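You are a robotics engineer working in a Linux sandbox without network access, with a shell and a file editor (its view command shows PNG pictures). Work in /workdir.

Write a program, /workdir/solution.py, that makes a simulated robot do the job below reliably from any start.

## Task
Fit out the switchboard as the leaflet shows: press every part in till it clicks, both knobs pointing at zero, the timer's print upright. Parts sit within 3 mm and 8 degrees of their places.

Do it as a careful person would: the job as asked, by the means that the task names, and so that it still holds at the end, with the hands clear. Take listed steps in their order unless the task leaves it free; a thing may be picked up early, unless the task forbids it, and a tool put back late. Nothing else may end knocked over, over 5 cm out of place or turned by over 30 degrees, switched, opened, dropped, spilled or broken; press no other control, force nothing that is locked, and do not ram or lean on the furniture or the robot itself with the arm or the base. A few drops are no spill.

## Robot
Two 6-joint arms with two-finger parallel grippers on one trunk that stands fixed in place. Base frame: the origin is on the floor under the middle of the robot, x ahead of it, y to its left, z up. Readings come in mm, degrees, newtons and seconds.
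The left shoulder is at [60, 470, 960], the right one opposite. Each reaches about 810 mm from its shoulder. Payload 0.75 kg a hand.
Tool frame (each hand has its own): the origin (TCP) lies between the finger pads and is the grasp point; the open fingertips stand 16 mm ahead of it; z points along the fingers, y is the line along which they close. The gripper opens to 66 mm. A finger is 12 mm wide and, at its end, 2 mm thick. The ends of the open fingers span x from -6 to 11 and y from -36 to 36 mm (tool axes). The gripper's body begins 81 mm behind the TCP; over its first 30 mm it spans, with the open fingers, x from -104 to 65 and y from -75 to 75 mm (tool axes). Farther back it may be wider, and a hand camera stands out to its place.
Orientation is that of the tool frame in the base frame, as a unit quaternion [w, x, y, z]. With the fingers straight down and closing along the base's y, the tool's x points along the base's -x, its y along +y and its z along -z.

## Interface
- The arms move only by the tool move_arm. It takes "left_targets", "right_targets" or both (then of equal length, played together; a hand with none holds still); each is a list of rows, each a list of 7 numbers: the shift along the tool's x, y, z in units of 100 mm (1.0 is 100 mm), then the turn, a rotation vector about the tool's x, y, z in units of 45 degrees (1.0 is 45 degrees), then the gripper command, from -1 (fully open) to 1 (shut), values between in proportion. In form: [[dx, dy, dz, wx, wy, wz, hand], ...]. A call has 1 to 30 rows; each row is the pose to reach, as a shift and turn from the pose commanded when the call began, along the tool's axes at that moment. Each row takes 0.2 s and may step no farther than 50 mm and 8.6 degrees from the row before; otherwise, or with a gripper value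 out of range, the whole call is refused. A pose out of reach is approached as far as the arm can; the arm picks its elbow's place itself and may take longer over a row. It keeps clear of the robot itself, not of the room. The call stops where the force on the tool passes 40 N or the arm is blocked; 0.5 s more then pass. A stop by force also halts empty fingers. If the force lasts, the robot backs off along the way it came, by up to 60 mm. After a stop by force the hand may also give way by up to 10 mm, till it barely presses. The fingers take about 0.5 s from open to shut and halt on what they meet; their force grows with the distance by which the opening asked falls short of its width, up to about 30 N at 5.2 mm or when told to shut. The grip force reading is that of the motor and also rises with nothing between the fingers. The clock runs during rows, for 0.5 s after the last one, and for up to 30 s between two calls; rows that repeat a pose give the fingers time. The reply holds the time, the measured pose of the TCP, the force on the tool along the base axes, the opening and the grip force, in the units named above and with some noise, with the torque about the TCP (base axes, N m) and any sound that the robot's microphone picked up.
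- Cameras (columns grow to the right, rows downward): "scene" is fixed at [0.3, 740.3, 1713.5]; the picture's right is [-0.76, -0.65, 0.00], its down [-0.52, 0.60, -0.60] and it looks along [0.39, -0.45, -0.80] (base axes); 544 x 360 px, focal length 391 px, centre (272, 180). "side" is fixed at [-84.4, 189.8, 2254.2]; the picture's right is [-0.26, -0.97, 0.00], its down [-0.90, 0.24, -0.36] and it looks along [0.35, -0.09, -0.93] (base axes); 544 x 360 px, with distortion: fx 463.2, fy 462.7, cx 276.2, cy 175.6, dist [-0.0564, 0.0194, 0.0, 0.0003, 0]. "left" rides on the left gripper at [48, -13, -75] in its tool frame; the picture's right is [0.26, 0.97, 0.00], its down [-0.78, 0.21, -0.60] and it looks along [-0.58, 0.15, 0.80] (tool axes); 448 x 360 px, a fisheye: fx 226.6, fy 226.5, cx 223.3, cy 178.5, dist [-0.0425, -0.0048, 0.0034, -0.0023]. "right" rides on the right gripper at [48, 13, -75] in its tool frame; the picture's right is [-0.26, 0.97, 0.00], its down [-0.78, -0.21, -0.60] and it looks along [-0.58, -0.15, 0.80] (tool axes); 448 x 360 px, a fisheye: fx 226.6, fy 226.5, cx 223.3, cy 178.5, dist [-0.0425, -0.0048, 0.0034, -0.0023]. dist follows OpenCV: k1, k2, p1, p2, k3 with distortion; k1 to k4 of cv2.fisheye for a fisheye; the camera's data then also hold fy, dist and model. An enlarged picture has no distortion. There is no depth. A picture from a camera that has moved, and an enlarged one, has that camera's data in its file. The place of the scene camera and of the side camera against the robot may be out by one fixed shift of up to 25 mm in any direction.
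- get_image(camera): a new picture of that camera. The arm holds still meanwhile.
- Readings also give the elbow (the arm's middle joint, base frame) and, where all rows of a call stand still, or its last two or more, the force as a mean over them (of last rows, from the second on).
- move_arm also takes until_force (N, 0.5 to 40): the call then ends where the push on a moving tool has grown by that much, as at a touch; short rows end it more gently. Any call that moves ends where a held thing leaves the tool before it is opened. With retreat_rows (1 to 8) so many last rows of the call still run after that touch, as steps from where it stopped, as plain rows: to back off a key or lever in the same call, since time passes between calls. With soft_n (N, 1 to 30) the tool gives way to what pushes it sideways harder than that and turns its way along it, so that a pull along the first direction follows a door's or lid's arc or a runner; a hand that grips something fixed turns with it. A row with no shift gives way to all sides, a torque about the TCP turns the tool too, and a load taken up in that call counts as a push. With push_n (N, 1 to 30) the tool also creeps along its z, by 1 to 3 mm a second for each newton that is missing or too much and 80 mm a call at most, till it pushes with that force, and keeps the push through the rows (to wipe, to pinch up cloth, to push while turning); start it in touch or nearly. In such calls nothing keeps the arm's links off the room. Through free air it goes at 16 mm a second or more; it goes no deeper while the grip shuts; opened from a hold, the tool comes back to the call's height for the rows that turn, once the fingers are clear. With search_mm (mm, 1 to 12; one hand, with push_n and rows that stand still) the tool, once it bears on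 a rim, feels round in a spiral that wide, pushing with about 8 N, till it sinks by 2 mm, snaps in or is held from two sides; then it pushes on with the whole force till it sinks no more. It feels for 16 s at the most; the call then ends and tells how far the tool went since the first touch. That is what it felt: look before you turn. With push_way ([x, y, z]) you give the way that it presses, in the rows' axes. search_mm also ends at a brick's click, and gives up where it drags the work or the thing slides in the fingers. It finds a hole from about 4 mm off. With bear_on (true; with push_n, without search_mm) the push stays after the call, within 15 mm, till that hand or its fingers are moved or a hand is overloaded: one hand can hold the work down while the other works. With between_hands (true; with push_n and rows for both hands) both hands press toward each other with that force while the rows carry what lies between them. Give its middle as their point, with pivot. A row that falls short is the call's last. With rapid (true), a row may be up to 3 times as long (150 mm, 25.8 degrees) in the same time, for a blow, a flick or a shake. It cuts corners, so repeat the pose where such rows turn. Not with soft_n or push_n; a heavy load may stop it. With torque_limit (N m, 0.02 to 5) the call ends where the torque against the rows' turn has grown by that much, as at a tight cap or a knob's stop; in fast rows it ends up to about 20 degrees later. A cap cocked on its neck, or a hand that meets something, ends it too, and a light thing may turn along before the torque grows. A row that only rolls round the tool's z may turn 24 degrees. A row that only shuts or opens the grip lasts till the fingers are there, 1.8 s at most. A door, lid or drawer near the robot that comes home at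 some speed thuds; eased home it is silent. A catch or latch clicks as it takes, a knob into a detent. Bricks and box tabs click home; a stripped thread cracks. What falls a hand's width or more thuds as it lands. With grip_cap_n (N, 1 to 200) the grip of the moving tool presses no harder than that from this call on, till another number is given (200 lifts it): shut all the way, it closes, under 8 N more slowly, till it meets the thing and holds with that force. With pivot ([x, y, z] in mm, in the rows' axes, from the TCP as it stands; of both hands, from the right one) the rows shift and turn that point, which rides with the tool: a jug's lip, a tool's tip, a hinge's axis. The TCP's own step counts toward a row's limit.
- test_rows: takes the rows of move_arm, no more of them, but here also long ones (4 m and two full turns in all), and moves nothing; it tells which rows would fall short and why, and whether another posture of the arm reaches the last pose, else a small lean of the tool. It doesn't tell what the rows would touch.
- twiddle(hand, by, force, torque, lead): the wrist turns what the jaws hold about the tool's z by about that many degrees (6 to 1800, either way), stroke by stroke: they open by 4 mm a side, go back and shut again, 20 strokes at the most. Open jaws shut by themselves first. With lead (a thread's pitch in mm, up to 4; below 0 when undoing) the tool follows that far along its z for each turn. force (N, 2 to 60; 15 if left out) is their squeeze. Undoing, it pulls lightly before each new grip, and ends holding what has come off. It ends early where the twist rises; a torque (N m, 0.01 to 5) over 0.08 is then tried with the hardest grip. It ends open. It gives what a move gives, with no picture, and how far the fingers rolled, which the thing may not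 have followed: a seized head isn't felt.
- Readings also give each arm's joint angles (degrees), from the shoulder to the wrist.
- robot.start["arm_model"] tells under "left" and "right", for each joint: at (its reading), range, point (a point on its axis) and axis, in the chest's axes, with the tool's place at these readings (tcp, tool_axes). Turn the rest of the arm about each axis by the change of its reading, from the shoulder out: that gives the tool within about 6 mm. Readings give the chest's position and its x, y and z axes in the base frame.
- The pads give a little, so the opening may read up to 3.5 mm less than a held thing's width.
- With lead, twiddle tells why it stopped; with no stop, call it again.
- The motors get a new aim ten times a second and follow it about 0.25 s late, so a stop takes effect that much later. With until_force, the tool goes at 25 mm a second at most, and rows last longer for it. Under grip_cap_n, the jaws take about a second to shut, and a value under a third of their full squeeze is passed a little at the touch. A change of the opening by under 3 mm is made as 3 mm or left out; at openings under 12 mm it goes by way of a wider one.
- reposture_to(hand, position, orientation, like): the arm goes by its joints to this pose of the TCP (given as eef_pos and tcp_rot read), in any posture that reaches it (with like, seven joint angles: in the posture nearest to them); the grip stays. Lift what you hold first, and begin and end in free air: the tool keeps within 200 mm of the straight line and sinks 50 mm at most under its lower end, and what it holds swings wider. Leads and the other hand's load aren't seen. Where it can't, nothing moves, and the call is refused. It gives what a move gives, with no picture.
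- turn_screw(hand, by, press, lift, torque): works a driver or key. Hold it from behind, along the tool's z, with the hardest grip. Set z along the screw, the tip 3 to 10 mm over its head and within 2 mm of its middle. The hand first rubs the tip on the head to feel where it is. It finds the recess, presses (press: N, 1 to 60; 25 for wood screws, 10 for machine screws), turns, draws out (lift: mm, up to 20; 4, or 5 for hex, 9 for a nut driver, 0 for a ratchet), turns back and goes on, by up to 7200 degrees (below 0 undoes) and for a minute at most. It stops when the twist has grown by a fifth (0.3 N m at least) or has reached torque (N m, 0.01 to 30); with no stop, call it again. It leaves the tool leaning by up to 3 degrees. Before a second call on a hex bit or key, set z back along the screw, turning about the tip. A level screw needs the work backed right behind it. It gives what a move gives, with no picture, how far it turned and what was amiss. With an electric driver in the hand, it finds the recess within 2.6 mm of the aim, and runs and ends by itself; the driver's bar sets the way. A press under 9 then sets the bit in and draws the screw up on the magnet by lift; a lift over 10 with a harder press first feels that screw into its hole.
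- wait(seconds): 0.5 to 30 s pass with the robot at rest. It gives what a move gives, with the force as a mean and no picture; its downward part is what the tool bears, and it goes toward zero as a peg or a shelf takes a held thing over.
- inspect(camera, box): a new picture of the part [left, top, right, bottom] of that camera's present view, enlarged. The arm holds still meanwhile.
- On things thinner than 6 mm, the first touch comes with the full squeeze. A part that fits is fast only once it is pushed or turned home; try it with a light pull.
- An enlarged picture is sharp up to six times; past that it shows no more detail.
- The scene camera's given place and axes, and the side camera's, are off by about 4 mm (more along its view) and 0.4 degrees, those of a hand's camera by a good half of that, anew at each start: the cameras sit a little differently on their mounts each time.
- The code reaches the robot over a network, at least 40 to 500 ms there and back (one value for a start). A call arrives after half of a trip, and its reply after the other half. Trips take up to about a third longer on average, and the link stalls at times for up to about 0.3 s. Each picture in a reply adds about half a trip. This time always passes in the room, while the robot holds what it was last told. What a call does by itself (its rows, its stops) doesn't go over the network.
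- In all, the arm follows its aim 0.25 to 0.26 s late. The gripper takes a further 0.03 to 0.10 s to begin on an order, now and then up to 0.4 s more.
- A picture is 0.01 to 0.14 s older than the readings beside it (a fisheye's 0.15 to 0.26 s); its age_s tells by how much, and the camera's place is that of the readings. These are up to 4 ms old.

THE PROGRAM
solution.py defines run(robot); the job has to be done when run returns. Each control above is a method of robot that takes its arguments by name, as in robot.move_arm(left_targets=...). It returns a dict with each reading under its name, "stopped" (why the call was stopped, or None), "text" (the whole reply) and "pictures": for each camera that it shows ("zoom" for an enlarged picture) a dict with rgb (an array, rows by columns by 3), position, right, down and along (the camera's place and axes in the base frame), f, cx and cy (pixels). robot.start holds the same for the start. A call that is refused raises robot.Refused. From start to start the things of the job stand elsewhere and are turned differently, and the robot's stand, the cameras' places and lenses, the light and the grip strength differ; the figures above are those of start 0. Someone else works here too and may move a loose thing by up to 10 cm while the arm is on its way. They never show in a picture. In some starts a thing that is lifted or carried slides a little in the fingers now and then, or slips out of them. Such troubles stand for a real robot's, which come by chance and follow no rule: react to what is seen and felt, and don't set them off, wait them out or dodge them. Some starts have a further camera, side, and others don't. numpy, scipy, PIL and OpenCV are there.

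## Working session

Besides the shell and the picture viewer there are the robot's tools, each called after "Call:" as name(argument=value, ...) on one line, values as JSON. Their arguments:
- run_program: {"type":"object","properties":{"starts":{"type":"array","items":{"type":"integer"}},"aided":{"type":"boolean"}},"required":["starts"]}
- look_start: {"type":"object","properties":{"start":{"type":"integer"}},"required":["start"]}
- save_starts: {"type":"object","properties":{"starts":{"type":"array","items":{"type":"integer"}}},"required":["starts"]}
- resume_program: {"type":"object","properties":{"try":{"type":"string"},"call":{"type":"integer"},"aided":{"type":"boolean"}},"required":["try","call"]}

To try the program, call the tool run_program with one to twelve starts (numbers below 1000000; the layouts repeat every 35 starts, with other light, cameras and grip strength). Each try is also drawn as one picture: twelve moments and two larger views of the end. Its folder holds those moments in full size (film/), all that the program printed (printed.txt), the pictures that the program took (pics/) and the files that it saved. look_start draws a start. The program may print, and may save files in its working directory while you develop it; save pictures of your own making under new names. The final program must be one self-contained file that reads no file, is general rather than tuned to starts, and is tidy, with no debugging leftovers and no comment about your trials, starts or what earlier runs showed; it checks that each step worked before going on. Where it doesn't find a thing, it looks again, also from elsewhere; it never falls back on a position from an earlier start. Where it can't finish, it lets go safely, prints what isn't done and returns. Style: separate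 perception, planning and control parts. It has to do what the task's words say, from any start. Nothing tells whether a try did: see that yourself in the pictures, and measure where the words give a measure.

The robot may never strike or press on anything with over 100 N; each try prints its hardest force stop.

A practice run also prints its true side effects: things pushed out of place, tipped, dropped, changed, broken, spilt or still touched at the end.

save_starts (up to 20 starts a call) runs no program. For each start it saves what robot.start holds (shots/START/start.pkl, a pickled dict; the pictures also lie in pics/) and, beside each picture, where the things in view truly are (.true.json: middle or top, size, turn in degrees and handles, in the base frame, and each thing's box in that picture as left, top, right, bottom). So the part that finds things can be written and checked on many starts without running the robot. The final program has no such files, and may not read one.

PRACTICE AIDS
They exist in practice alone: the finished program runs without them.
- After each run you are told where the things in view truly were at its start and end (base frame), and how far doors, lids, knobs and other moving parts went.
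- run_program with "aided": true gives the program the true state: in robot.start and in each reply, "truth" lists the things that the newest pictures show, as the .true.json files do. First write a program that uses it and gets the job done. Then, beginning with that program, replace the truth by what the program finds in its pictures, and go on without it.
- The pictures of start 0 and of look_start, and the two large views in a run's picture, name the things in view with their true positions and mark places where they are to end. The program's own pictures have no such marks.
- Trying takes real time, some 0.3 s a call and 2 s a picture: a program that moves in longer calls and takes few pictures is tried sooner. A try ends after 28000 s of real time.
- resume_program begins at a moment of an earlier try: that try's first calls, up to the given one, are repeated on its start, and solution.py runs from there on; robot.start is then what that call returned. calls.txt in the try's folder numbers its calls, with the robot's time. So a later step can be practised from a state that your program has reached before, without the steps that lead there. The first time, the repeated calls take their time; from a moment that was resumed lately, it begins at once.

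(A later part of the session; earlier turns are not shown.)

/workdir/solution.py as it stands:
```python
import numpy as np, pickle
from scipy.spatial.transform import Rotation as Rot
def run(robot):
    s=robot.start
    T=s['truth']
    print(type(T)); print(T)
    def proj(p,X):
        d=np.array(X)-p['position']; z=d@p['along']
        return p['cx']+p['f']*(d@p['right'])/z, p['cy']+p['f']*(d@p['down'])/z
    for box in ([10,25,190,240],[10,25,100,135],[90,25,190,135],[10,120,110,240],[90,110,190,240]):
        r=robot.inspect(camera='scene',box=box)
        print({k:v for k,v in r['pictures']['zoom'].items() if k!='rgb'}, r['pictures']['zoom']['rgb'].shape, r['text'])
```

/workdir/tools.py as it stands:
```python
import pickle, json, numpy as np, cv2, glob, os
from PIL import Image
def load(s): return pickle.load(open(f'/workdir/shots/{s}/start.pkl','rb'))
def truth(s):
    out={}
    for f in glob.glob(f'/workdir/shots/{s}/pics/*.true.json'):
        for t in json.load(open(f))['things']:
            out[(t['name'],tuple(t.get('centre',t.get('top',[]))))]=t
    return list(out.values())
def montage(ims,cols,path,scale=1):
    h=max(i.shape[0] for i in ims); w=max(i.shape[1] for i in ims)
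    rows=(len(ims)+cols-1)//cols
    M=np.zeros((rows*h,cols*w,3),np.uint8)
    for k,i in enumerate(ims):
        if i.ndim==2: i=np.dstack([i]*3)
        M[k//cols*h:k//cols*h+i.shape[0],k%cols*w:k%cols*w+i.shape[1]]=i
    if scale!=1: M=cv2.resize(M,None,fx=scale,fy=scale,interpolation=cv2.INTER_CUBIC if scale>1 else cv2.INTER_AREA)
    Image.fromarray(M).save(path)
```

Call:
run_program(starts=[4], aided=true)

```text
start 4: the program ran to its end; ended at 2 s after 5 calls; force stops 0; side effects: none; picture: runs/004_start4/film.png
truly, at the start (base frame, mm): porcelain fuse middle [342.0, 362.0, 752.0], turned -71.0 degrees; porcelain fuse middle [295.0, 202.0, 752.0], turned 133.0 degrees; small fuse middle [577.0, 261.0, 750.0], turned 160.0 degrees; relay middle [352.0, -176.0, 751.0], turned -146.0 degrees; relay middle [416.0, -195.0, 751.0], turned 104.0 degrees; timer middle [352.0, -302.0, 762.0], turned 87.0 degrees; red lamp lens middle [334.0, 290.0, 750.0], turned 92.0 degrees; yellow lamp lens middle [631.0, 343.0, 750.0], turned 18.0 degrees; green lamp lens middle [498.0, 431.0, 750.0], turned 147.0 degrees; heat knob middle [577.0, -176.0, 750.0], turned -22.0 degrees; heat knob middle [493.0, -192.0, 750.0], turned -32.0 degrees; switchboard leaflet middle [760.0, 31.0, 873.0], turned -94.0 degrees
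truly, at the end (base frame, mm): porcelain fuse middle [342.0, 362.0, 752.0], turned -71.0 degrees; porcelain fuse middle [295.0, 202.0, 752.0], turned 133.0 degrees; small fuse middle [577.0, 261.0, 750.0], turned 160.0 degrees; relay middle [352.0, -176.0, 751.0], turned -146.0 degrees; relay middle [416.0, -195.0, 751.0], turned 104.0 degrees; timer middle [352.0, -302.0, 762.0], turned 87.0 degrees; red lamp lens middle [334.0, 290.0, 750.0], turned 92.0 degrees; yellow lamp lens middle [631.0, 343.0, 750.0], turned 18.0 degrees; green lamp lens middle [498.0, 431.0, 750.0], turned 147.0 degrees; heat knob middle [577.0, -176.0, 750.0], turned -22.0 degrees; heat knob middle [493.0, -192.0, 750.0], turned -32.0 degrees; switchboard leaflet middle [760.0, 31.0, 873.0], turned -94.0 degrees
_top_z': [739.0, 763.0]}, {'name': 'timer', 'centre': [352.0, -302.0, 762.0], 'size': [45.0, 45.0, 56.0], 'yaw': 87.0, 'tilt': 90, 'foot_top_z': [740.0, 785.0]}, {'name': 'red lamp lens', 'centre': [334.0, 290.0, 750.0], 'size': [23.0, 23.0, 20.0], 'yaw': 92.0, 'tilt': 0, 'foot_top_z': [740.0, 760.0]}, {'name': 'yellow lamp lens', 'centre': [631.0, 343.0, 750.0], 'size': [23.0, 23.0, 20.0], 'yaw': 18.0, 'tilt': 0, 'foot_top_z': [740.0, 760.0]}, {'name': 'green lamp lens', 'centre': [498.0, 431.0, 750.0], 'size': [23.0, 23.0, 20.0], 'yaw': 147.0, 'tilt': 0, 'foot_top_z': [740.0, 760.0]}, {'name': 'heat knob', 'centre': [577.0, -176.0, 750.0], 'size': [28.0, 28.0, 20.0], 'yaw': -22.0, 'tilt': 0, 'foot_top_z': [740.0, 760.0]}, {'name': 'heat knob', 'centre': [493.0, -192.0, 750.0], 'size': [28.0, 28.0, 20.0], 'yaw': -32.0, 'tilt': 0, 'foot_top_z': [740.0, 760.0]}, {'name': 'switchboard leaflet', 'centre': [760.0, 31.0, 873.0], 'size': [420.0, 193.0, 265.0], 'yaw': -94.0, 'tilt': 0,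 'foot_top_z': [740.0, 1005.0]}]
{'position': array([ 244.8,  648. , 1548.4]), 'right': array([-0.9721, -0.2347,  0.    ]), 'down': array([-0.1881,  0.7791, -0.5981]), 'along': array([ 0.1404, -0.5814, -0.8014]), 'f': 720.8, 'cx': 455.4, 'cy': 259.5, 'age_s': 0.107} (360, 544, 3) 1.67 times; it has an f, cx and cy of its own
{'position': array([ 244.8,  648. , 1548.4]), 'right': array([-0.9721, -0.2347,  0.    ]), 'down': array([-0.1881,  0.7791, -0.5981]), 'along': array([ 0.1404, -0.5814, -0.8014]), 'f': 1408.8, 'cx': 890.2, 'cy': 507.3, 'age_s': 0.112} (360, 544, 3) 3.27 times; it has an f, cx and cy of its own
{'position': array([ 244.8,  648. , 1548.4]), 'right': array([-0.9721, -0.2347,  0.    ]), 'down': array([-0.1881,  0.7791, -0.5981]), 'along': array([ 0.1404, -0.5814, -0.8014]), 'f': 1408.8, 'cx': 704.0, 'cy': 507.3, 'age_s': 0.106} (360, 544, 3) 3.27 times; it has an f, cx and cy of its own
{'position': array([ 244.8,  648. , 1548.4]), 'right': array([-0.9721, -0.2347,  0.    ]), 'down': array([-0.1881,  0.7791, -0.5981]), 'along': array([ 0.1404, -0.5814, -0.8014]), 'f': 1291.4, 'cx': 816.0, 'cy': 180.0, 'age_s': 0.124} (360, 544, 3) 3.00 times; it has an f, cx and cy of its own
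{'position': array([ 244.8,  648. , 1548.4]), 'right': array([-0.9721, -0.2347,  0.    ]), 'down': array([-0.1881,  0.7791, -0.5981]), 'along': array([ 0.1404, -0.5814, -0.8014]), 'f': 1192.1, 'cx': 637.5, 'cy': 193.8, 'age_s': 0.112} (360, 544, 3) 2.77 times; it has an f, cx and cy of its own
```

```bash
cd /workdir; ls -R runs/004_start4; cat runs/004_start4/calls.txt; python3 -c "
from tools import *
f=sorted(glob.glob('runs/004_start4/pics/*zoom*.png'))
montage([np.array(Image.open(x).convert('RGB')) for x in f],2,'v/a.png',1.5)"
```

```text
runs/004_start4:
calls.txt
film
film.png
pics
printed.txt
solution.py

runs/004_start4/film:
00_0s.png
01_0s.png
02_0s.png
03_0s.png
04_0s.png
05_0s.png
06_2s.png
07_2s.png
08_2s.png
09_2s.png
10_2s.png
11_2s.png

runs/004_start4/pics:
000_left.json
000_left.png
000_right.json
000_right.png
000_scene.json
000_scene.png
000_side.json
000_side.png
001_zoom.json
001_zoom.png
002_zoom.json
002_zoom.png
003_zoom.json
003_zoom.png
004_zoom.json
004_zoom.png
005_zoom.json
005_zoom.png
1 0.2 s inspect
2 0.7 s inspect
3 1.1 s inspect
4 1.6 s inspect
5 2.1 s inspect
```

View /workdir/v/a.png

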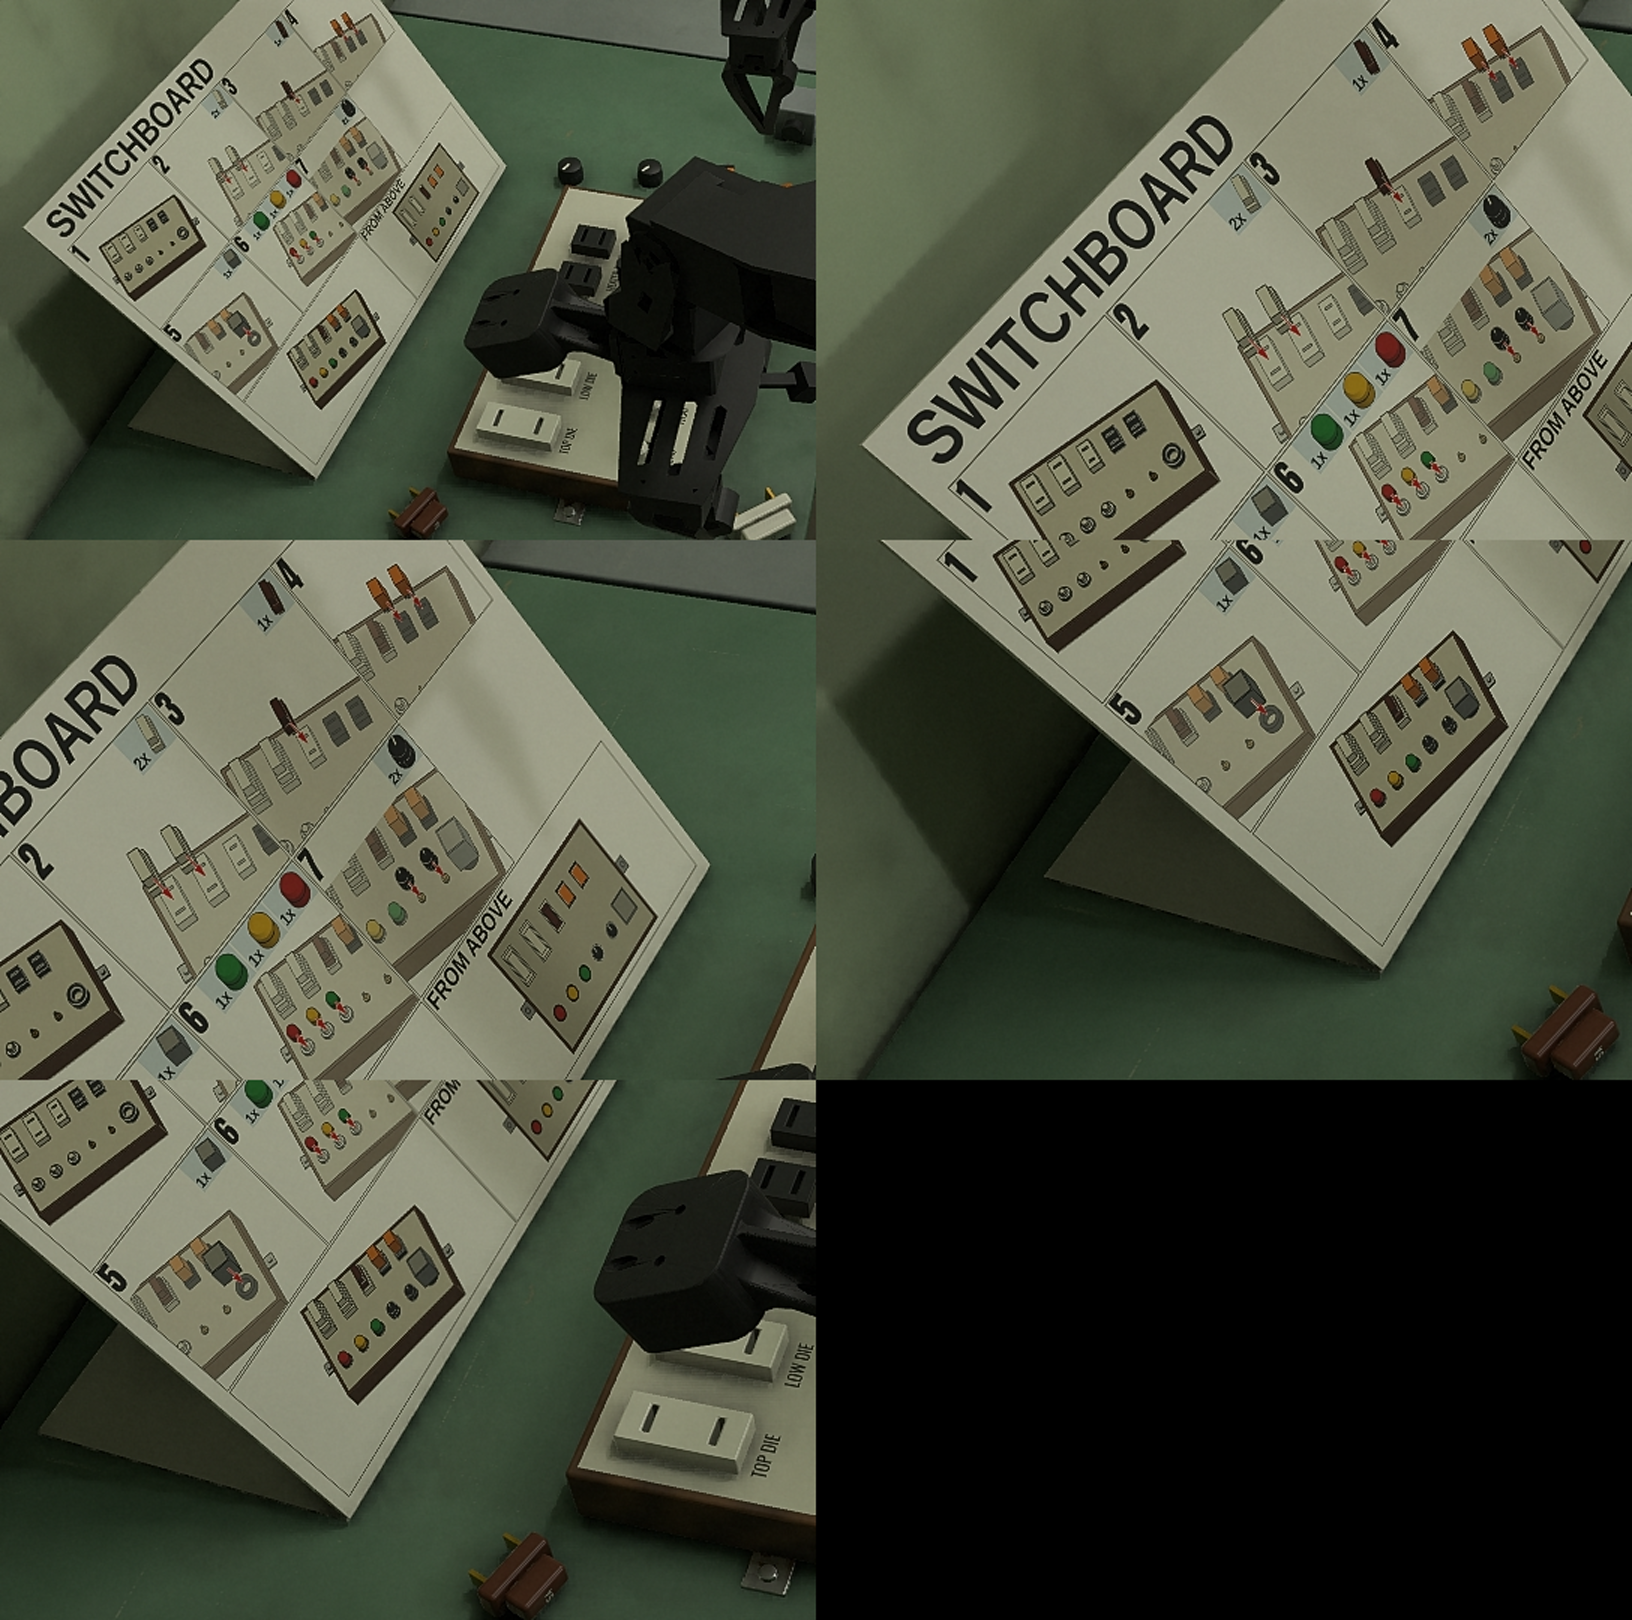

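View /workdir/runs/004_start4/film.png

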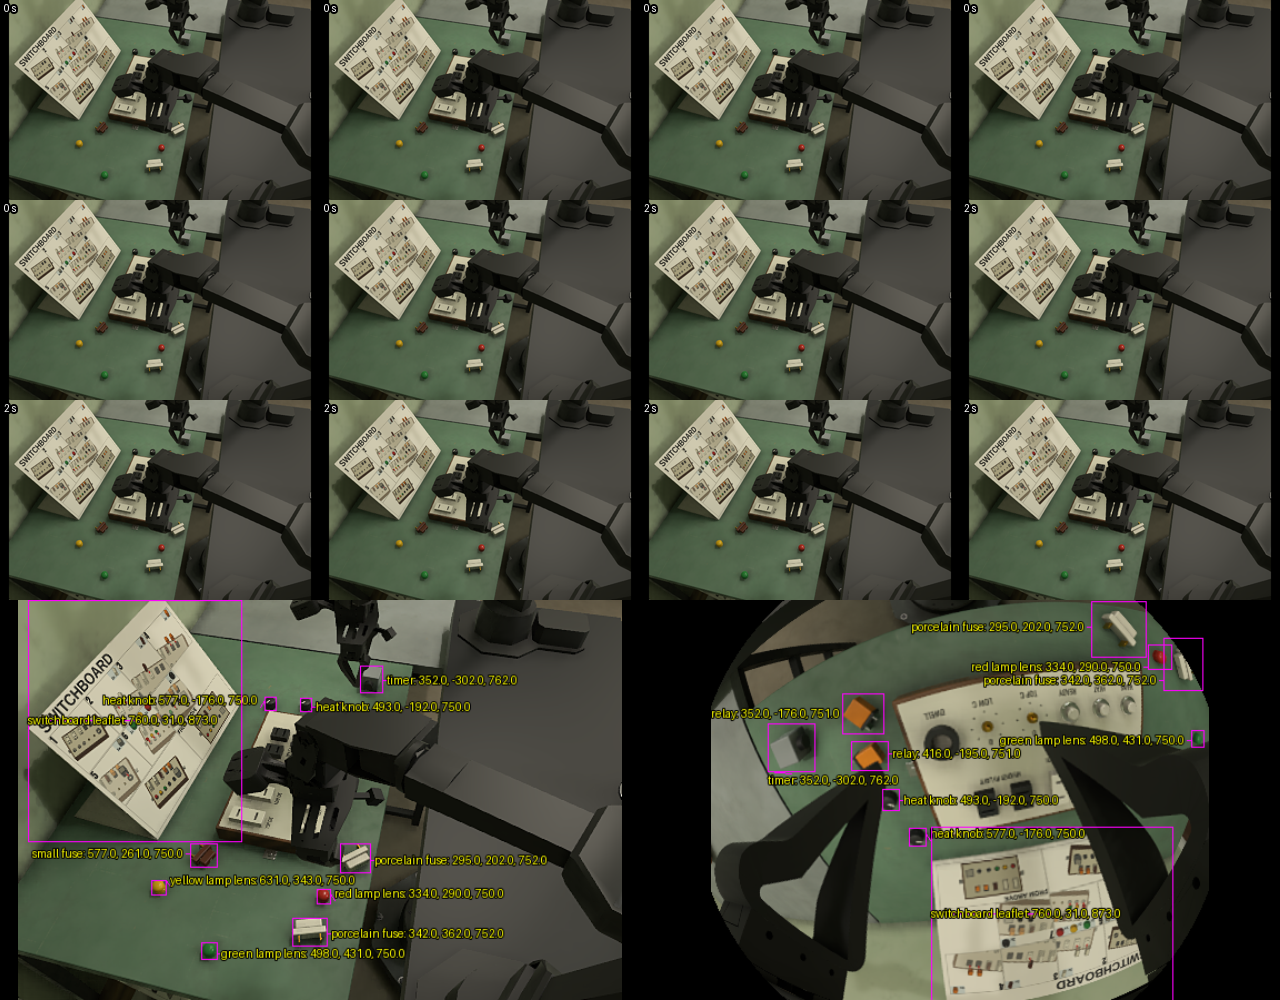

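```bash
cd /workdir; python3 -c "
from tools import *
from scipy.spatial.transform import Rotation as Rot
np.set_printoptions(precision=2,suppress=True,linewidth=200)
for s in range(35):
    d=load(s)
    o=''
    for h in ('left','right'):
        p=d['pictures'][h]; q=d[h+'_tcp_rot']; R=Rot.from_quat(q[1:]+q[:1]).as_matrix()
        o+=f\" {(R.T@(p['position']-d[h+'_eef_pos'])).round(0)} al{R.T@p['along']} r{R.T@p['right']}\"
    sc=d['pictures']['scene']
    print(s,o,p['f'],p.get('model'),p['rgb'].shape[:2],'| sc',sc['position'].round(0),sc['f'],sc.get('model'),d['pictures']['side'].get('model'))
montage([load(s)['pictures']['right']['rgb'] for s in range(16)],4,'v/a.png')
"
```

```text
0  [ 48. -13. -75.] al[-0.58  0.15  0.8 ] r[0.26 0.97 0.  ] [ 47.  13. -75.] al[-0.57 -0.15  0.8 ] r[-0.26  0.97  0.  ] 226.6 fisheye (360, 448) | sc [   0.  740. 1714.] 391.1 None radial
1  [ 48. -13. -75.] al[-0.58  0.15  0.8 ] r[0.25 0.97 0.  ] [ 47.  13. -75.] al[-0.58 -0.15  0.8 ] r[-0.26  0.97  0.  ] 226.6 fisheye (360, 448) | sc [ 251.  786. 1425.] 403.5 None radial
2  [ 48. -13. -75.] al[-0.58  0.15  0.8 ] r[0.26 0.97 0.  ] [ 47.  13. -75.] al[-0.58 -0.15  0.8 ] r[-0.25  0.97  0.  ] 226.6 fisheye (360, 448) | sc [ 685. -620. 1482.] 342.7 None radial
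3  [ 48. -13. -75.] al[-0.58  0.15  0.8 ] r[ 0.26  0.97 -0.  ] [ 48.  12. -75.] al[-0.58 -0.15  0.8 ] r[-0.26  0.97  0.  ] 226.6 fisheye (360, 448) | sc [ 178.  680. 1396.] 421.7 None radial
4  [ 47. -13. -75.] al[-0.58  0.15  0.8 ] r[ 0.26  0.97 -0.  ] [ 47.  13. -75.] al[-0.58 -0.15  0.8 ] r[-0.26  0.97  0.  ] 226.6 fisheye (360, 448) | sc [ 245.  648. 1548.] 430.5 None radial
5  [ 48. -12. -75.] al[-0.58  0.15  0.8 ] r[0.26 0.97 0.  ] [ 48.  13. -75.] al[-0.58 -0.15  0.8 ] r[-0.26  0.97 -0.  ] 226.6 fisheye (360, 448) | sc [  76.  796. 1731.] 385.4 None radial
6  [ 48. -12. -75.] al[-0.58  0.15  0.8 ] r[0.26 0.97 0.  ] [ 48.  12. -75.] al[-0.58 -0.15  0.8 ] r[-0.26  0.97 -0.  ] 226.6 fisheye (360, 448) | sc [ 396.  490. 1697.] 406.1 None radial
7  [ 48. -12. -75.] al[-0.58  0.15  0.8 ] r[0.26 0.97 0.  ] [ 48.  13. -75.] al[-0.58 -0.15  0.8 ] r[-0.25  0.97 -0.  ] 226.6 fisheye (360, 448) | sc [  62.  304. 1643.] 465.7 None radial
8  [ 47. -13. -75.] al[-0.58  0.15  0.8 ] r[ 0.26  0.97 -0.  ] [ 48.  13. -75.] al[-0.58 -0.15  0.8 ] r[-0.26  0.97  0.  ] 226.6 fisheye (360, 448) | sc [ 274.  698. 1354.] 415.5 None radial
9  [ 48. -13. -75.] al[-0.58  0.15  0.8 ] r[0.26 0.97 0.  ] [ 47.  13. -75.] al[-0.58 -0.15  0.8 ] r[-0.26  0.97 -0.  ] 226.6 fisheye (360, 448) | sc [ -34. -992. 1538.] 494.5 None radial
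10  [ 47. -12. -75.] al[-0.58  0.15  0.8 ] r[ 0.26  0.97 -0.  ] [ 48.  13. -75.] al[-0.58 -0.15  0.8 ] r[-0.26  0.97  0.  ] 226.6 fisheye (360, 448) | sc [-554. -900. 2067.] 494.5 None radial
11  [ 48. -13. -75.] al[-0.58  0.15  0.8 ] r[ 0.26  0.97 -0.  ] [ 48.  12. -74.] al[-0.58 -0.15  0.8 ] r[-0.26  0.97 -0.  ] 226.6 fisheye (360, 448) | sc [ 657. -536. 1673.] 345.8 None radial
12  [ 48. -13. -75.] al[-0.58  0.15  0.8 ] r[0.26 0.97 0.  ] [ 47.  13. -75.] al[-0.58 -0.15  0.8 ] r[-0.26  0.97  0.  ] 226.6 fisheye (360, 448) | sc [ 686. -568. 1547.] 339.5 None radial
13  [ 47. -13. -75.] al[-0.58  0.15  0.8 ] r[0.26 0.97 0.  ] [ 47.  13. -75.] al[-0.58 -0.15  0.8 ] r[-0.26  0.97  0.  ] 226.6 fisheye (360, 448) | sc [ 642.  359. 1587.] 400.1 None radial
14  [ 48. -13. -75.] al[-0.58  0.15  0.8 ] r[ 0.26  0.97 -0.  ] [ 48.  12. -75.] al[-0.58 -0.15  0.8 ] r[-0.26  0.97  0.  ] 226.6 fisheye (360, 448) | sc [ 186. -726. 1474.] 417.7 None radial
15  [ 47. -13. -75.] al[-0.58  0.15  0.8 ] r[0.26 0.97 0.  ] [ 48.  13. -75.] al[-0.58 -0.15  0.8 ] r[-0.26  0.97 -0.  ] 226.6 fisheye (360, 448) | sc [ 292. -848. 1508.] 356.9 None radial
16  [ 47. -12. -75.] al[-0.58  0.15  0.8 ] r[ 0.26  0.97 -0.  ] [ 48.  13. -75.] al[-0.58 -0.15  0.8 ] r[-0.26  0.97 -0.  ] 226.6 fisheye (360, 448) | sc [ 544. -976. 1678.] 494.5 None radial
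17  [ 48. -12. -75.] al[-0.58  0.15  0.8 ] r[ 0.26  0.97 -0.  ] [ 48.  12. -75.] al[-0.58 -0.15  0.8 ] r[-0.26  0.97  0.  ] 226.6 fisheye (360, 448) | sc [-212. -627. 1845.] 494.5 None radial
18  [ 48. -13. -75.] al[-0.58  0.15  0.8 ] r[0.26 0.97 0.  ] [ 48.  12. -75.] al[-0.58 -0.15  0.8 ] r[-0.25  0.97  0.  ] 226.6 fisheye (360, 448) | sc [ 244.  762. 1409.] 403.6 None radial
19  [ 47. -12. -75.] al[-0.58  0.15  0.8 ] r[0.26 0.97 0.  ] [ 48.  13. -75.] al[-0.58 -0.15  0.8 ] r[-0.26  0.97  0.  ] 226.6 fisheye (360, 448) | sc [ 195. -454. 1646.] 344.6 None radial
20  [ 48. -13. -75.] al[-0.58  0.15  0.8 ] r[ 0.26  0.97 -0.  ] [ 47.  12. -75.] al[-0.58 -0.15  0.8 ] r[-0.26  0.97  0.  ] 226.6 fisheye (360, 448) | sc [ 150. -524. 1626.] 414.7 None radial
21  [ 47. -13. -75.] al[-0.58  0.15  0.8 ] r[ 0.26  0.97 -0.  ] [ 48.  13. -75.] al[-0.58 -0.15  0.8 ] r[-0.26  0.97 -0.  ] 226.6 fisheye (360, 448) | sc [ 684. -546. 1573.] 362.6 None radial
22  [ 48. -13. -75.] al[-0.58  0.15  0.8 ] r[ 0.26  0.97 -0.  ] [ 47.  13. -75.] al[-0.58 -0.15  0.8 ] r[-0.26  0.97  0.  ] 226.6 fisheye (360, 448) | sc [-202. -706. 1783.] 494.5 None radial
23  [ 48. -13. -75.] al[-0.58  0.15  0.8 ] r[ 0.26  0.97 -0.  ] [ 47.  12. -75.] al[-0.58 -0.15  0.8 ] r[-0.26  0.97 -0.  ] 226.6 fisheye (360, 448) | sc [  91. -674. 1930.] 494.5 None radial
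24  [ 47. -13. -75.] al[-0.58  0.15  0.8 ] r[ 0.26  0.97 -0.  ] [ 48.  13. -75.] al[-0.58 -0.15  0.8 ] r[-0.25  0.97 -0.  ] 226.6 fisheye (360, 448) | sc [-435. -986. 1991.] 494.5 None radial
25  [ 48. -13. -75.] al[-0.57  0.15  0.8 ] r[ 0.25  0.97 -0.  ] [ 48.  12. -75.] al[-0.57 -0.15  0.8 ] r[-0.26  0.97  0.  ] 226.6 fisheye (360, 448) | sc [ 269. -701. 1346.] 376.1 None radial
26  [ 48. -13. -75.] al[-0.58  0.15  0.8 ] r[ 0.26  0.97 -0.  ] [ 48.  13. -75.] al[-0.58 -0.15  0.8 ] r[-0.26  0.97  0.  ] 226.6 fisheye (360, 448) | sc [ 165.  714. 1417.] 494.5 None radial
27  [ 48. -13. -75.] al[-0.58  0.15  0.8 ] r[ 0.26  0.97 -0.  ] [ 48.  12. -75.] al[-0.58 -0.15  0.8 ] r[-0.26  0.97 -0.  ] 226.6 fisheye (360, 448) | sc [ 178. -745. 1378.] 399.5 None radial
28  [ 48. -13. -75.] al[-0.58  0.15  0.8 ] r[ 0.26  0.97 -0.  ] [ 48.  12. -75.] al[-0.58 -0.15  0.8 ] r[-0.25  0.97 -0.  ] 226.6 fisheye (360, 448) | sc [ 692.  757. 1446.] 412.6 None radial
29  [ 47. -12. -75.] al[-0.58  0.15  0.8 ] r[0.26 0.97 0.  ] [ 48.  13. -75.] al[-0.58 -0.15  0.8 ] r[-0.26  0.97  0.  ] 226.6 fisheye (360, 448) | sc [  -3. -665. 1961.] 494.5 None radial
30  [ 48. -12. -75.] al[-0.58  0.15  0.8 ] r[0.26 0.97 0.  ] [ 48.  12. -75.] al[-0.58 -0.15  0.8 ] r[-0.26  0.97 -0.  ] 226.6 fisheye (360, 448) | sc [ -118. -1064.  2218.] 494.5 None radial
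31  [ 48. -12. -75.] al[-0.58  0.15  0.8 ] r[0.26 0.97 0.  ] [ 48.  13. -75.] al[-0.58 -0.15  0.8 ] r[-0.25  0.97  0.  ] 226.6 fisheye (360, 448) | sc [ 166.  705. 1451.] 434.3 None radial
32  [ 48. -12. -75.] al[-0.58  0.15  0.8 ] r[ 0.26  0.97 -0.  ] [ 48.  13. -75.] al[-0.58 -0.15  0.8 ] r[-0.26  0.97  0.  ] 226.6 fisheye (360, 448) | sc [ 685. -556. 1950.] 445.7 None radial
33  [ 48. -13. -75.] al[-0.58  0.15  0.8 ] r[ 0.26  0.97 -0.  ] [ 48.  12. -75.] al[-0.58 -0.15  0.8 ] r[-0.25  0.97  0.  ] 226.6 fisheye (360, 448) | sc [ 213.  434. 1655.] 391.0 None radial
34  [ 48. -13. -75.] al[-0.58  0.15  0.8 ] r[0.26 0.97 0.  ] [ 48.  13. -75.] al[-0.58 -0.16  0.8 ] r[-0.26  0.97  0.  ] 226.6 fisheye (360, 448) | sc [   67. -1049.  1521.] 494.5 None radial
```

View /workdir/v/a.png

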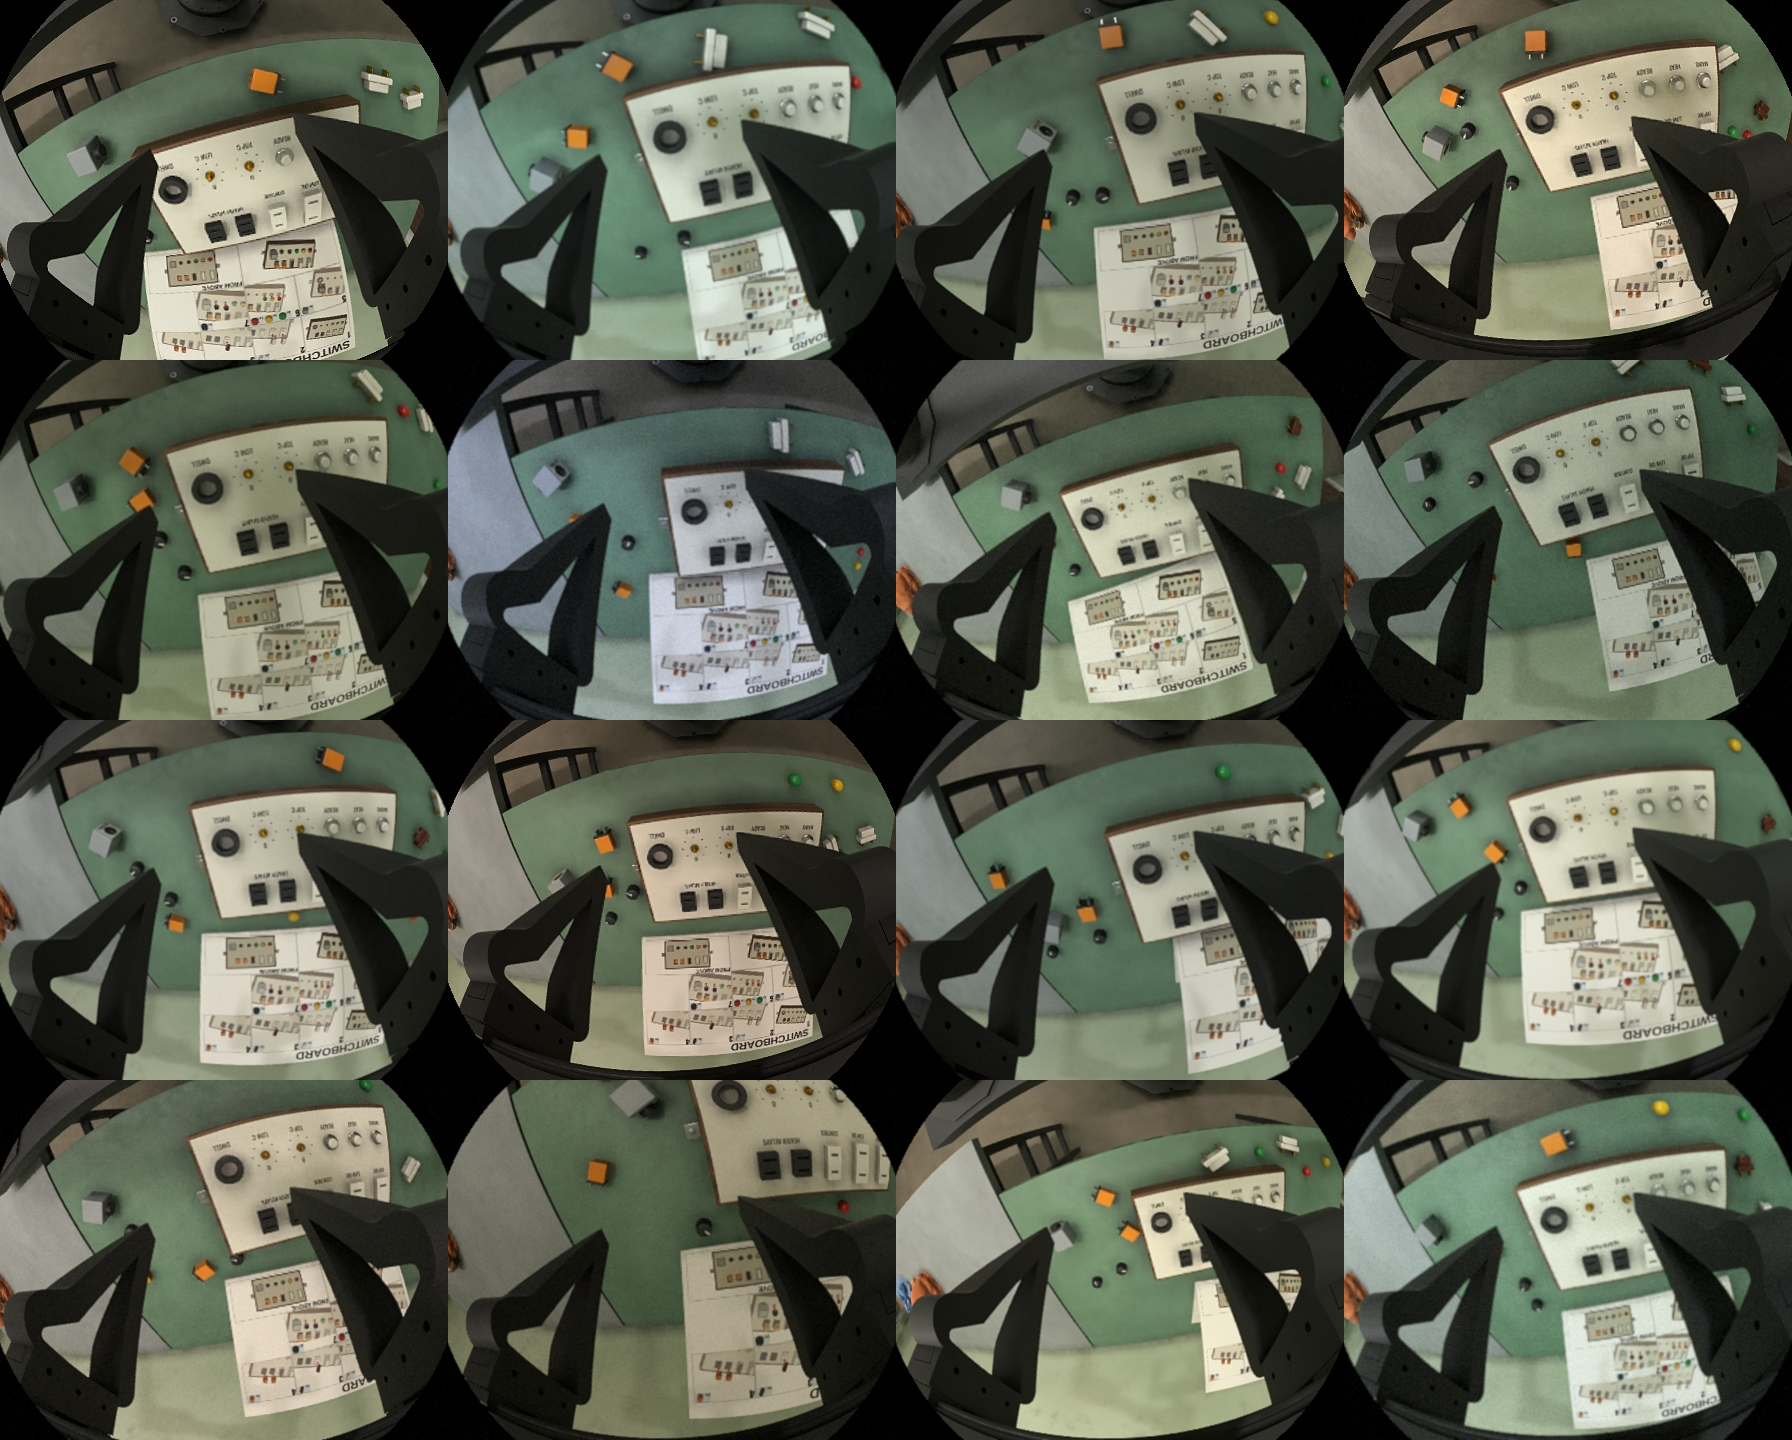

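```bash
cd /workdir; cat > probe_lib.py <<'E'
import numpy as np, pickle, time, cv2
from scipy.spatial.transform import Rotation as Rot
np.set_printoptions(precision=2,suppress=True,linewidth=200)
DOWN=np.diag([-1.,1,-1])
def Rz(a): return Rot.from_euler('z',a,degrees=True).as_matrix()
def Ry(a): return Rot.from_euler('y',a,degrees=True).as_matrix()
def Rx(a): return Rot.from_euler('x',a,degrees=True).as_matrix()
def qR(q): return Rot.from_quat([q[1],q[2],q[3],q[0]]).as_matrix()
def rv(R): return Rot.from_matrix(R).as_rotvec(degrees=True)
class Bot:
    def __init__(s,robot):
        s.r=robot; s.last=robot.start; s.grip={'left':-1,'right':-1}; s.log=[]
    def call(s,name,tag='',**k):
        t=time.time(); r=getattr(s.r,name)(**k)
        if 'left_eef_pos' in r: s.last=r
        s.log.append((name,tag,k,r,time.time()-t)); return r
    def pose(s,h): return np.array(s.last[h+'_eef_pos']),qR(s.last[h+'_tcp_rot'])
    def goto(s,h,p,R,grip=None,step=40,hold=0,**k):
        p0,R0=s.pose(h)
        if grip is not None: s.grip[h]=grip
        d=R0.T@(np.array(p)-p0); w=rv(R0.T@R)
        n=int(max(1,np.ceil(np.linalg.norm(d)/step),np.ceil(np.linalg.norm(w)/8)))
        rows=[list(d*i/n/100)+list(w*i/n/45)+[s.grip[h]] for i in range(1,n+1)]
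        rows+=[rows[-1]]*hold
        r=s.call('move_arm',**{h+'_targets':rows},**k)
        p1,R1=s.pose(h)
        print(h,'err',p1-p,rv(R1@R.T),'F',r[h+'_contact_force'],r['stopped'],list(r['pictures']),round(s.log[-1][-1],2),r['time_s'])
        return r
    def pic(s,c,tag=''): return s.call('get_image',tag,camera=c)['pictures'][c]
    def zoom(s,c,box,tag=''): return s.call('inspect',tag,camera=c,box=[int(b) for b in box])['pictures']['zoom']
    def save(s): pickle.dump((s.r.start,s.log),open('log.pkl','wb'))
def project(p,X):
    X=np.atleast_2d(X)-p['position']; C=X@np.array([p['right'],p['down'],p['along']]).T
    m=p.get('model')
    if m=='fisheye':
        r=np.hypot(C[:,0],C[:,1]); t=np.arctan2(r,C[:,2]); k=p['dist']
        td=t*(1+k[0]*t**2+k[1]*t**4+k[2]*t**6+k[3]*t**8); u=C[:,:2]*(td/np.maximum(r,1e-9))[:,None]
    else:
        u=C[:,:2]/C[:,2:]
        if m=='radial':
            k=p['dist']; r2=(u**2).sum(1); u=u*(1+k[0]*r2+k[1]*r2**2)[:,None]
    return u*[p['f'],p.get('fy',p['f'])]+[p['cx'],p['cy']]
E
cat probe_lib.py > solution.py; cat >> solution.py <<'E'
def run(robot):
    b=Bot(robot)
    try:
        r=b.goto('left',[350,450,1000],DOWN); print(r['text']); print(r.keys())
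        b.goto('right',[350,-450,1000],DOWN)
        p=b.pic('side')
        for X in ([450,120,770],[450,-20,770]):
            u=project(p,X)[0]; b.zoom('side',[u[0]-45,u[1]-30,u[0]+45,u[1]+30])
        p=b.pic('scene')
        for X in ([450,120,770],[450,-20,770]):
            u=project(p,X)[0]; b.zoom('scene',[u[0]-60,u[1]-40,u[0]+60,u[1]+40])
        b.goto('right',[400,-20,930],DOWN@Ry(25))
        b.goto('right',[400,-20,930],DOWN@Ry(25))
        b.pic('right'); z=b.zoom('right',[100,60,348,260]); print({k:v for k,v in z.items() if k!='rgb'},z['rgb'].shape)
        z=b.zoom('right',[0,0,448,360]); print({k:v for k,v in z.items() if k!='rgb'},z['rgb'].shape)
        z=b.zoom('right',[0,0,100,100]); print({k:v for k,v in z.items() if k!='rgb'},z['rgb'].shape)
        print([round(l[-1],2) for l in b.log])
    finally: b.save()
E
```

```text
(no output)
```

Call:
run_program(starts=[4], aided=true)

```text
start 4: the program ran to its end; ended at 14 s after 14 calls; force stops 0; side effects: none; picture: runs/005_start4/film.png
truly, at the start (base frame, mm): porcelain fuse middle [342.0, 362.0, 752.0], turned -71.0 degrees; porcelain fuse middle [295.0, 202.0, 752.0], turned 133.0 degrees; small fuse middle [577.0, 261.0, 750.0], turned 160.0 degrees; relay middle [352.0, -176.0, 751.0], turned -146.0 degrees; relay middle [416.0, -195.0, 751.0], turned 104.0 degrees; timer middle [352.0, -302.0, 762.0], turned 87.0 degrees; red lamp lens middle [334.0, 290.0, 750.0], turned 92.0 degrees; yellow lamp lens middle [631.0, 343.0, 750.0], turned 18.0 degrees; green lamp lens middle [498.0, 431.0, 750.0], turned 147.0 degrees; heat knob middle [577.0, -176.0, 750.0], turned -22.0 degrees; heat knob middle [493.0, -192.0, 750.0], turned -32.0 degrees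; switchboard leaflet middle [760.0, 31.0, 873.0], turned -94.0 degrees
truly, at the end (base frame, mm): porcelain fuse middle [342.0, 362.0, 752.0], turned -71.0 degrees; porcelain fuse middle [295.0, 202.0, 752.0], turned 133.0 degrees; small fuse middle [577.0, 261.0, 750.0], turned 160.0 degrees; relay middle [352.0, -176.0, 751.0], turned -146.0 degrees; relay middle [416.0, -195.0, 751.0], turned 104.0 degrees; timer middle [352.0, -302.0, 762.0], turned 87.0 degrees; red lamp lens middle [334.0, 290.0, 750.0], turned 92.0 degrees; yellow lamp lens middle [631.0, 343.0, 750.0], turned 18.0 degrees; green lamp lens middle [498.0, 431.0, 750.0], turned 147.0 degrees; heat knob middle [577.0, -176.0, 750.0], turned -22.0 degrees; heat knob middle [493.0, -192.0, 750.0], turned -32.0 degrees; switchboard leaflet middle [760.0, 31.0, 873.0], turned -94.0 degrees
left err [ 0.9 -3.8  4.8] [-0.34 -0.34 -0.11] F [-1.0, -0.9, 2.8] None [] 0.89 1.5
time_s: 1.5
left_eef_pos: [350.9, 446.2, 1004.8]
left_tcp_rot: [0.003, 0.001, 1.0, -0.003]
left_contact_force: [-1.0, -0.9, 2.8]
left_torque: [0.05, 0.22, 0.05]
left_opening: 66.0
left_grip_force: 0.0
left_joint angles: [4.5, -11.7, 0.0, 113.5, 0.3, 78.0, 4.3]
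left_elbow: [57.1, 470.0, 1266.0]
right_eef_pos: [350.4, -47.9, 991.3]
right_tcp_rot: [-0.004, -0.002, 1.0, -0.005]
right_contact_force: [1.7, 2.1, 1.7]
right_torque: [0.01, -0.06, -0.03]
right_opening: 66.0
right_grip_force: 0.0
right_joint angles: [55.4, 33.6, 0.0, 53.7, 0.1, 93.5, 55.2]
right_elbow: [181.8, -292.1, 1177.1]
left joints allow a turn about the tool's z of: [180.0, -170.0]
chest position: [0.0, -0.0, 960.0]
chest axes: [[1.0, 0.0, 0.0], [0.0, 1.0, 0.0], [0.0, 0.0, 1.0]]
dict_keys(['stopped', 'text', 'time_s', 'left_eef_pos', 'left_tcp_rot', 'left_contact_force', 'left_torque', 'left_opening', 'left_grip_force', 'left_joint angles', 'left_elbow', 'right_eef_pos', 'right_tcp_rot', 'right_contact_force', 'right_torque', 'right_opening', 'right_grip_force', 'right_joint angles', 'right_elbow', "left joints allow a turn about the tool's z of", 'chest position', 'chest axes', 'truth', 'pictures'])
right err [ 3.5  1.  -2.6] [0.8  0.57 0.  ] F [8.2, 0.1, 1.2] None [] 1.83 4.5
right err [ -3.3 -38.1   8.5] [-0.3  -2.99 -0.29] F [-6.6, -6.8, -0.4] None [] 2.03 10.6
right err [ -4.2 -37.6   8.6] [-0.41 -2.85 -0.26] F [-5.4, -5.0, -0.3] None [] 0.63 11.7
{'position': array([ 379.9,  -44.2, 1026. ]), 'right': array([ 0.24,  0.97, -0.1 ]), 'down': array([ 0.94, -0.21,  0.26]), 'along': array([ 0.23, -0.16, -0.96]), 'f': 314.4, 'cx': 222.1, 'cy': 262.8, 'age_s': 0.23} (448, 448, 3)
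{'position': array([ 379.8,  -44.1, 1026. ]), 'right': array([ 0.24,  0.97, -0.1 ]), 'down': array([ 0.94, -0.21,  0.26]), 'along': array([ 0.23, -0.16, -0.96]), 'f': 104.4, 'cx': 223.8, 'cy': 223.8, 'age_s': 0.211} (448, 448, 3)
{'position': array([ 379.8,  -44.1, 1026. ]), 'right': array([ 0.24,  0.97, -0.1 ]), 'down': array([ 0.94, -0.21,  0.26]), 'along': array([ 0.23, -0.16, -0.96]), 'f': 259.0, 'cx': 555.3, 'cy': 555.3, 'age_s': 0.229} (448, 448, 3)
[0.89, 1.83, 0.58, 0.63, 0.65, 0.66, 0.52, 0.69, 2.03, 0.63, 0.72, 0.74, 0.63, 0.71]
```

```bash
cd /workdir; d=$(ls -d runs/* | tail -1); ls $d $d/pics; cat $d/printed.txt | cut -c1-600
```

```text
runs/005_start4:
calls.txt
film
film.png
log.pkl
pics
printed.txt
solution.py

runs/005_start4/pics:
000_left.json
000_left.png
000_right.json
000_right.png
000_scene.json
000_scene.png
000_side.json
000_side.png
003_side.json
003_side.png
004_zoom.json
004_zoom.png
006_zoom.json
006_zoom.png
007_scene.json
007_scene.png
008_zoom.json
008_zoom.png
009_zoom.json
009_zoom.png
013_right.json
013_right.png
014_zoom.json
014_zoom.png
015_zoom.json
015_zoom.png
016_zoom.json
016_zoom.png
left err [ 0.9 -3.8  4.8] [-0.34 -0.34 -0.11] F [-1.0, -0.9, 2.8] None [] 0.89 1.5
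time_s: 1.5
left_eef_pos: [350.9, 446.2, 1004.8]
left_tcp_rot: [0.003, 0.001, 1.0, -0.003]
left_contact_force: [-1.0, -0.9, 2.8]
left_torque: [0.05, 0.22, 0.05]
left_opening: 66.0
left_grip_force: 0.0
left_joint angles: [4.5, -11.7, 0.0, 113.5, 0.3, 78.0, 4.3]
left_elbow: [57.1, 470.0, 1266.0]
right_eef_pos: [350.4, -47.9, 991.3]
right_tcp_rot: [-0.004, -0.002, 1.0, -0.005]
right_contact_force: [1.7, 2.1, 1.7]
right_torque: [0.01, -0.06, -0.03]
right_opening: 66.0
right_grip_force: 0.0
right_joint angles: [55.4, 33.6, 0.0, 53.7, 0.1, 93.5, 55.2]
right_elbow: [181.8, -292.1, 1177.1]
left joints allow a turn about the tool's z of: [180.0, -170.0]
chest position: [0.0, -0.0, 960.0]
chest axes: [[1.0, 0.0, 0.0], [0.0, 1.0, 0.0], [0.0, 0.0, 1.0]]
dict_keys(['stopped', 'text', 'time_s', 'left_eef_pos', 'left_tcp_rot', 'left_contact_force', 'left_torque', 'left_opening', 'left_grip_force', 'left_joint angles', 'left_elbow', 'right_eef_pos', 'right_tcp_rot', 'right_contact_force', 'right_torque', 'right_opening', 'right_grip_force', 'right_joint angles', 'right_elbow', "left joints allow a turn about the tool's z of", 'chest position', 'chest axes', 'truth', 'pictures'])
right err [ 3.5  1.  -2.6] [0.8  0.57 0.  ] F [8.2, 0.1, 1.2] None [] 1.83 4.5
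right err [ -3.3 -38.1   8.5] [-0.3  -2.99 -0.29] F [-6.6, -6.8, -0.4] None [] 2.03 10.6
right err [ -4.2 -37.6   8.6] [-0.41 -2.85 -0.26] F [-5.4, -5.0, -0.3] None [] 0.63 11.7
{'position': array([ 379.9,  -44.2, 1026. ]), 'right': array([ 0.24,  0.97, -0.1 ]), 'down': array([ 0.94, -0.21,  0.26]), 'along': array([ 0.23, -0.16, -0.96]), 'f': 314.4, 'cx': 222.1, 'cy': 262.8, 'age_s': 0.23} (448, 448, 3)
{'position': array([ 379.8,  -44.1, 1026. ]), 'right': array([ 0.24,  0.97, -0.1 ]), 'down': array([ 0.94, -0.21,  0.26]), 'along': array([ 0.23, -0.16, -0.96]), 'f': 104.4, 'cx': 223.8, 'cy': 223.8, 'age_s': 0.211} (448, 448, 3)
{'position': array([ 379.8,  -44.1, 1026. ]), 'right': array([ 0.24,  0.97, -0.1 ]), 'down': array([ 0.94, -0.21,  0.26]), 'along': array([ 0.23, -0.16, -0.96]), 'f': 259.0, 'cx': 555.3, 'cy': 555.3, 'age_s': 0.229} (448, 448, 3)
[0.89, 1.83, 0.58, 0.63, 0.65, 0.66, 0.52, 0.69, 2.03, 0.63, 0.72, 0.74, 0.63, 0.71]
```

```bash
cd /workdir; cat >> tools.py <<'E'
def lastrun(k=1): return sorted(glob.glob('/workdir/runs/*'),key=lambda x:int(os.path.basename(x).split('_')[0]))[-k]
def rd(f): return np.array(Image.open(f).convert('RGB'))
def runpics(d,pat='*',skip0=True): return [f for f in sorted(glob.glob(f'{d}/pics/{pat}.png')) if not(skip0 and os.path.basename(f).startswith('000'))]
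E
python3 -c "
from tools import *
f=runpics(lastrun())
montage([rd(x) for x in f[:9]],3,'v/a.png',1)"
```

```text
(no output)
```

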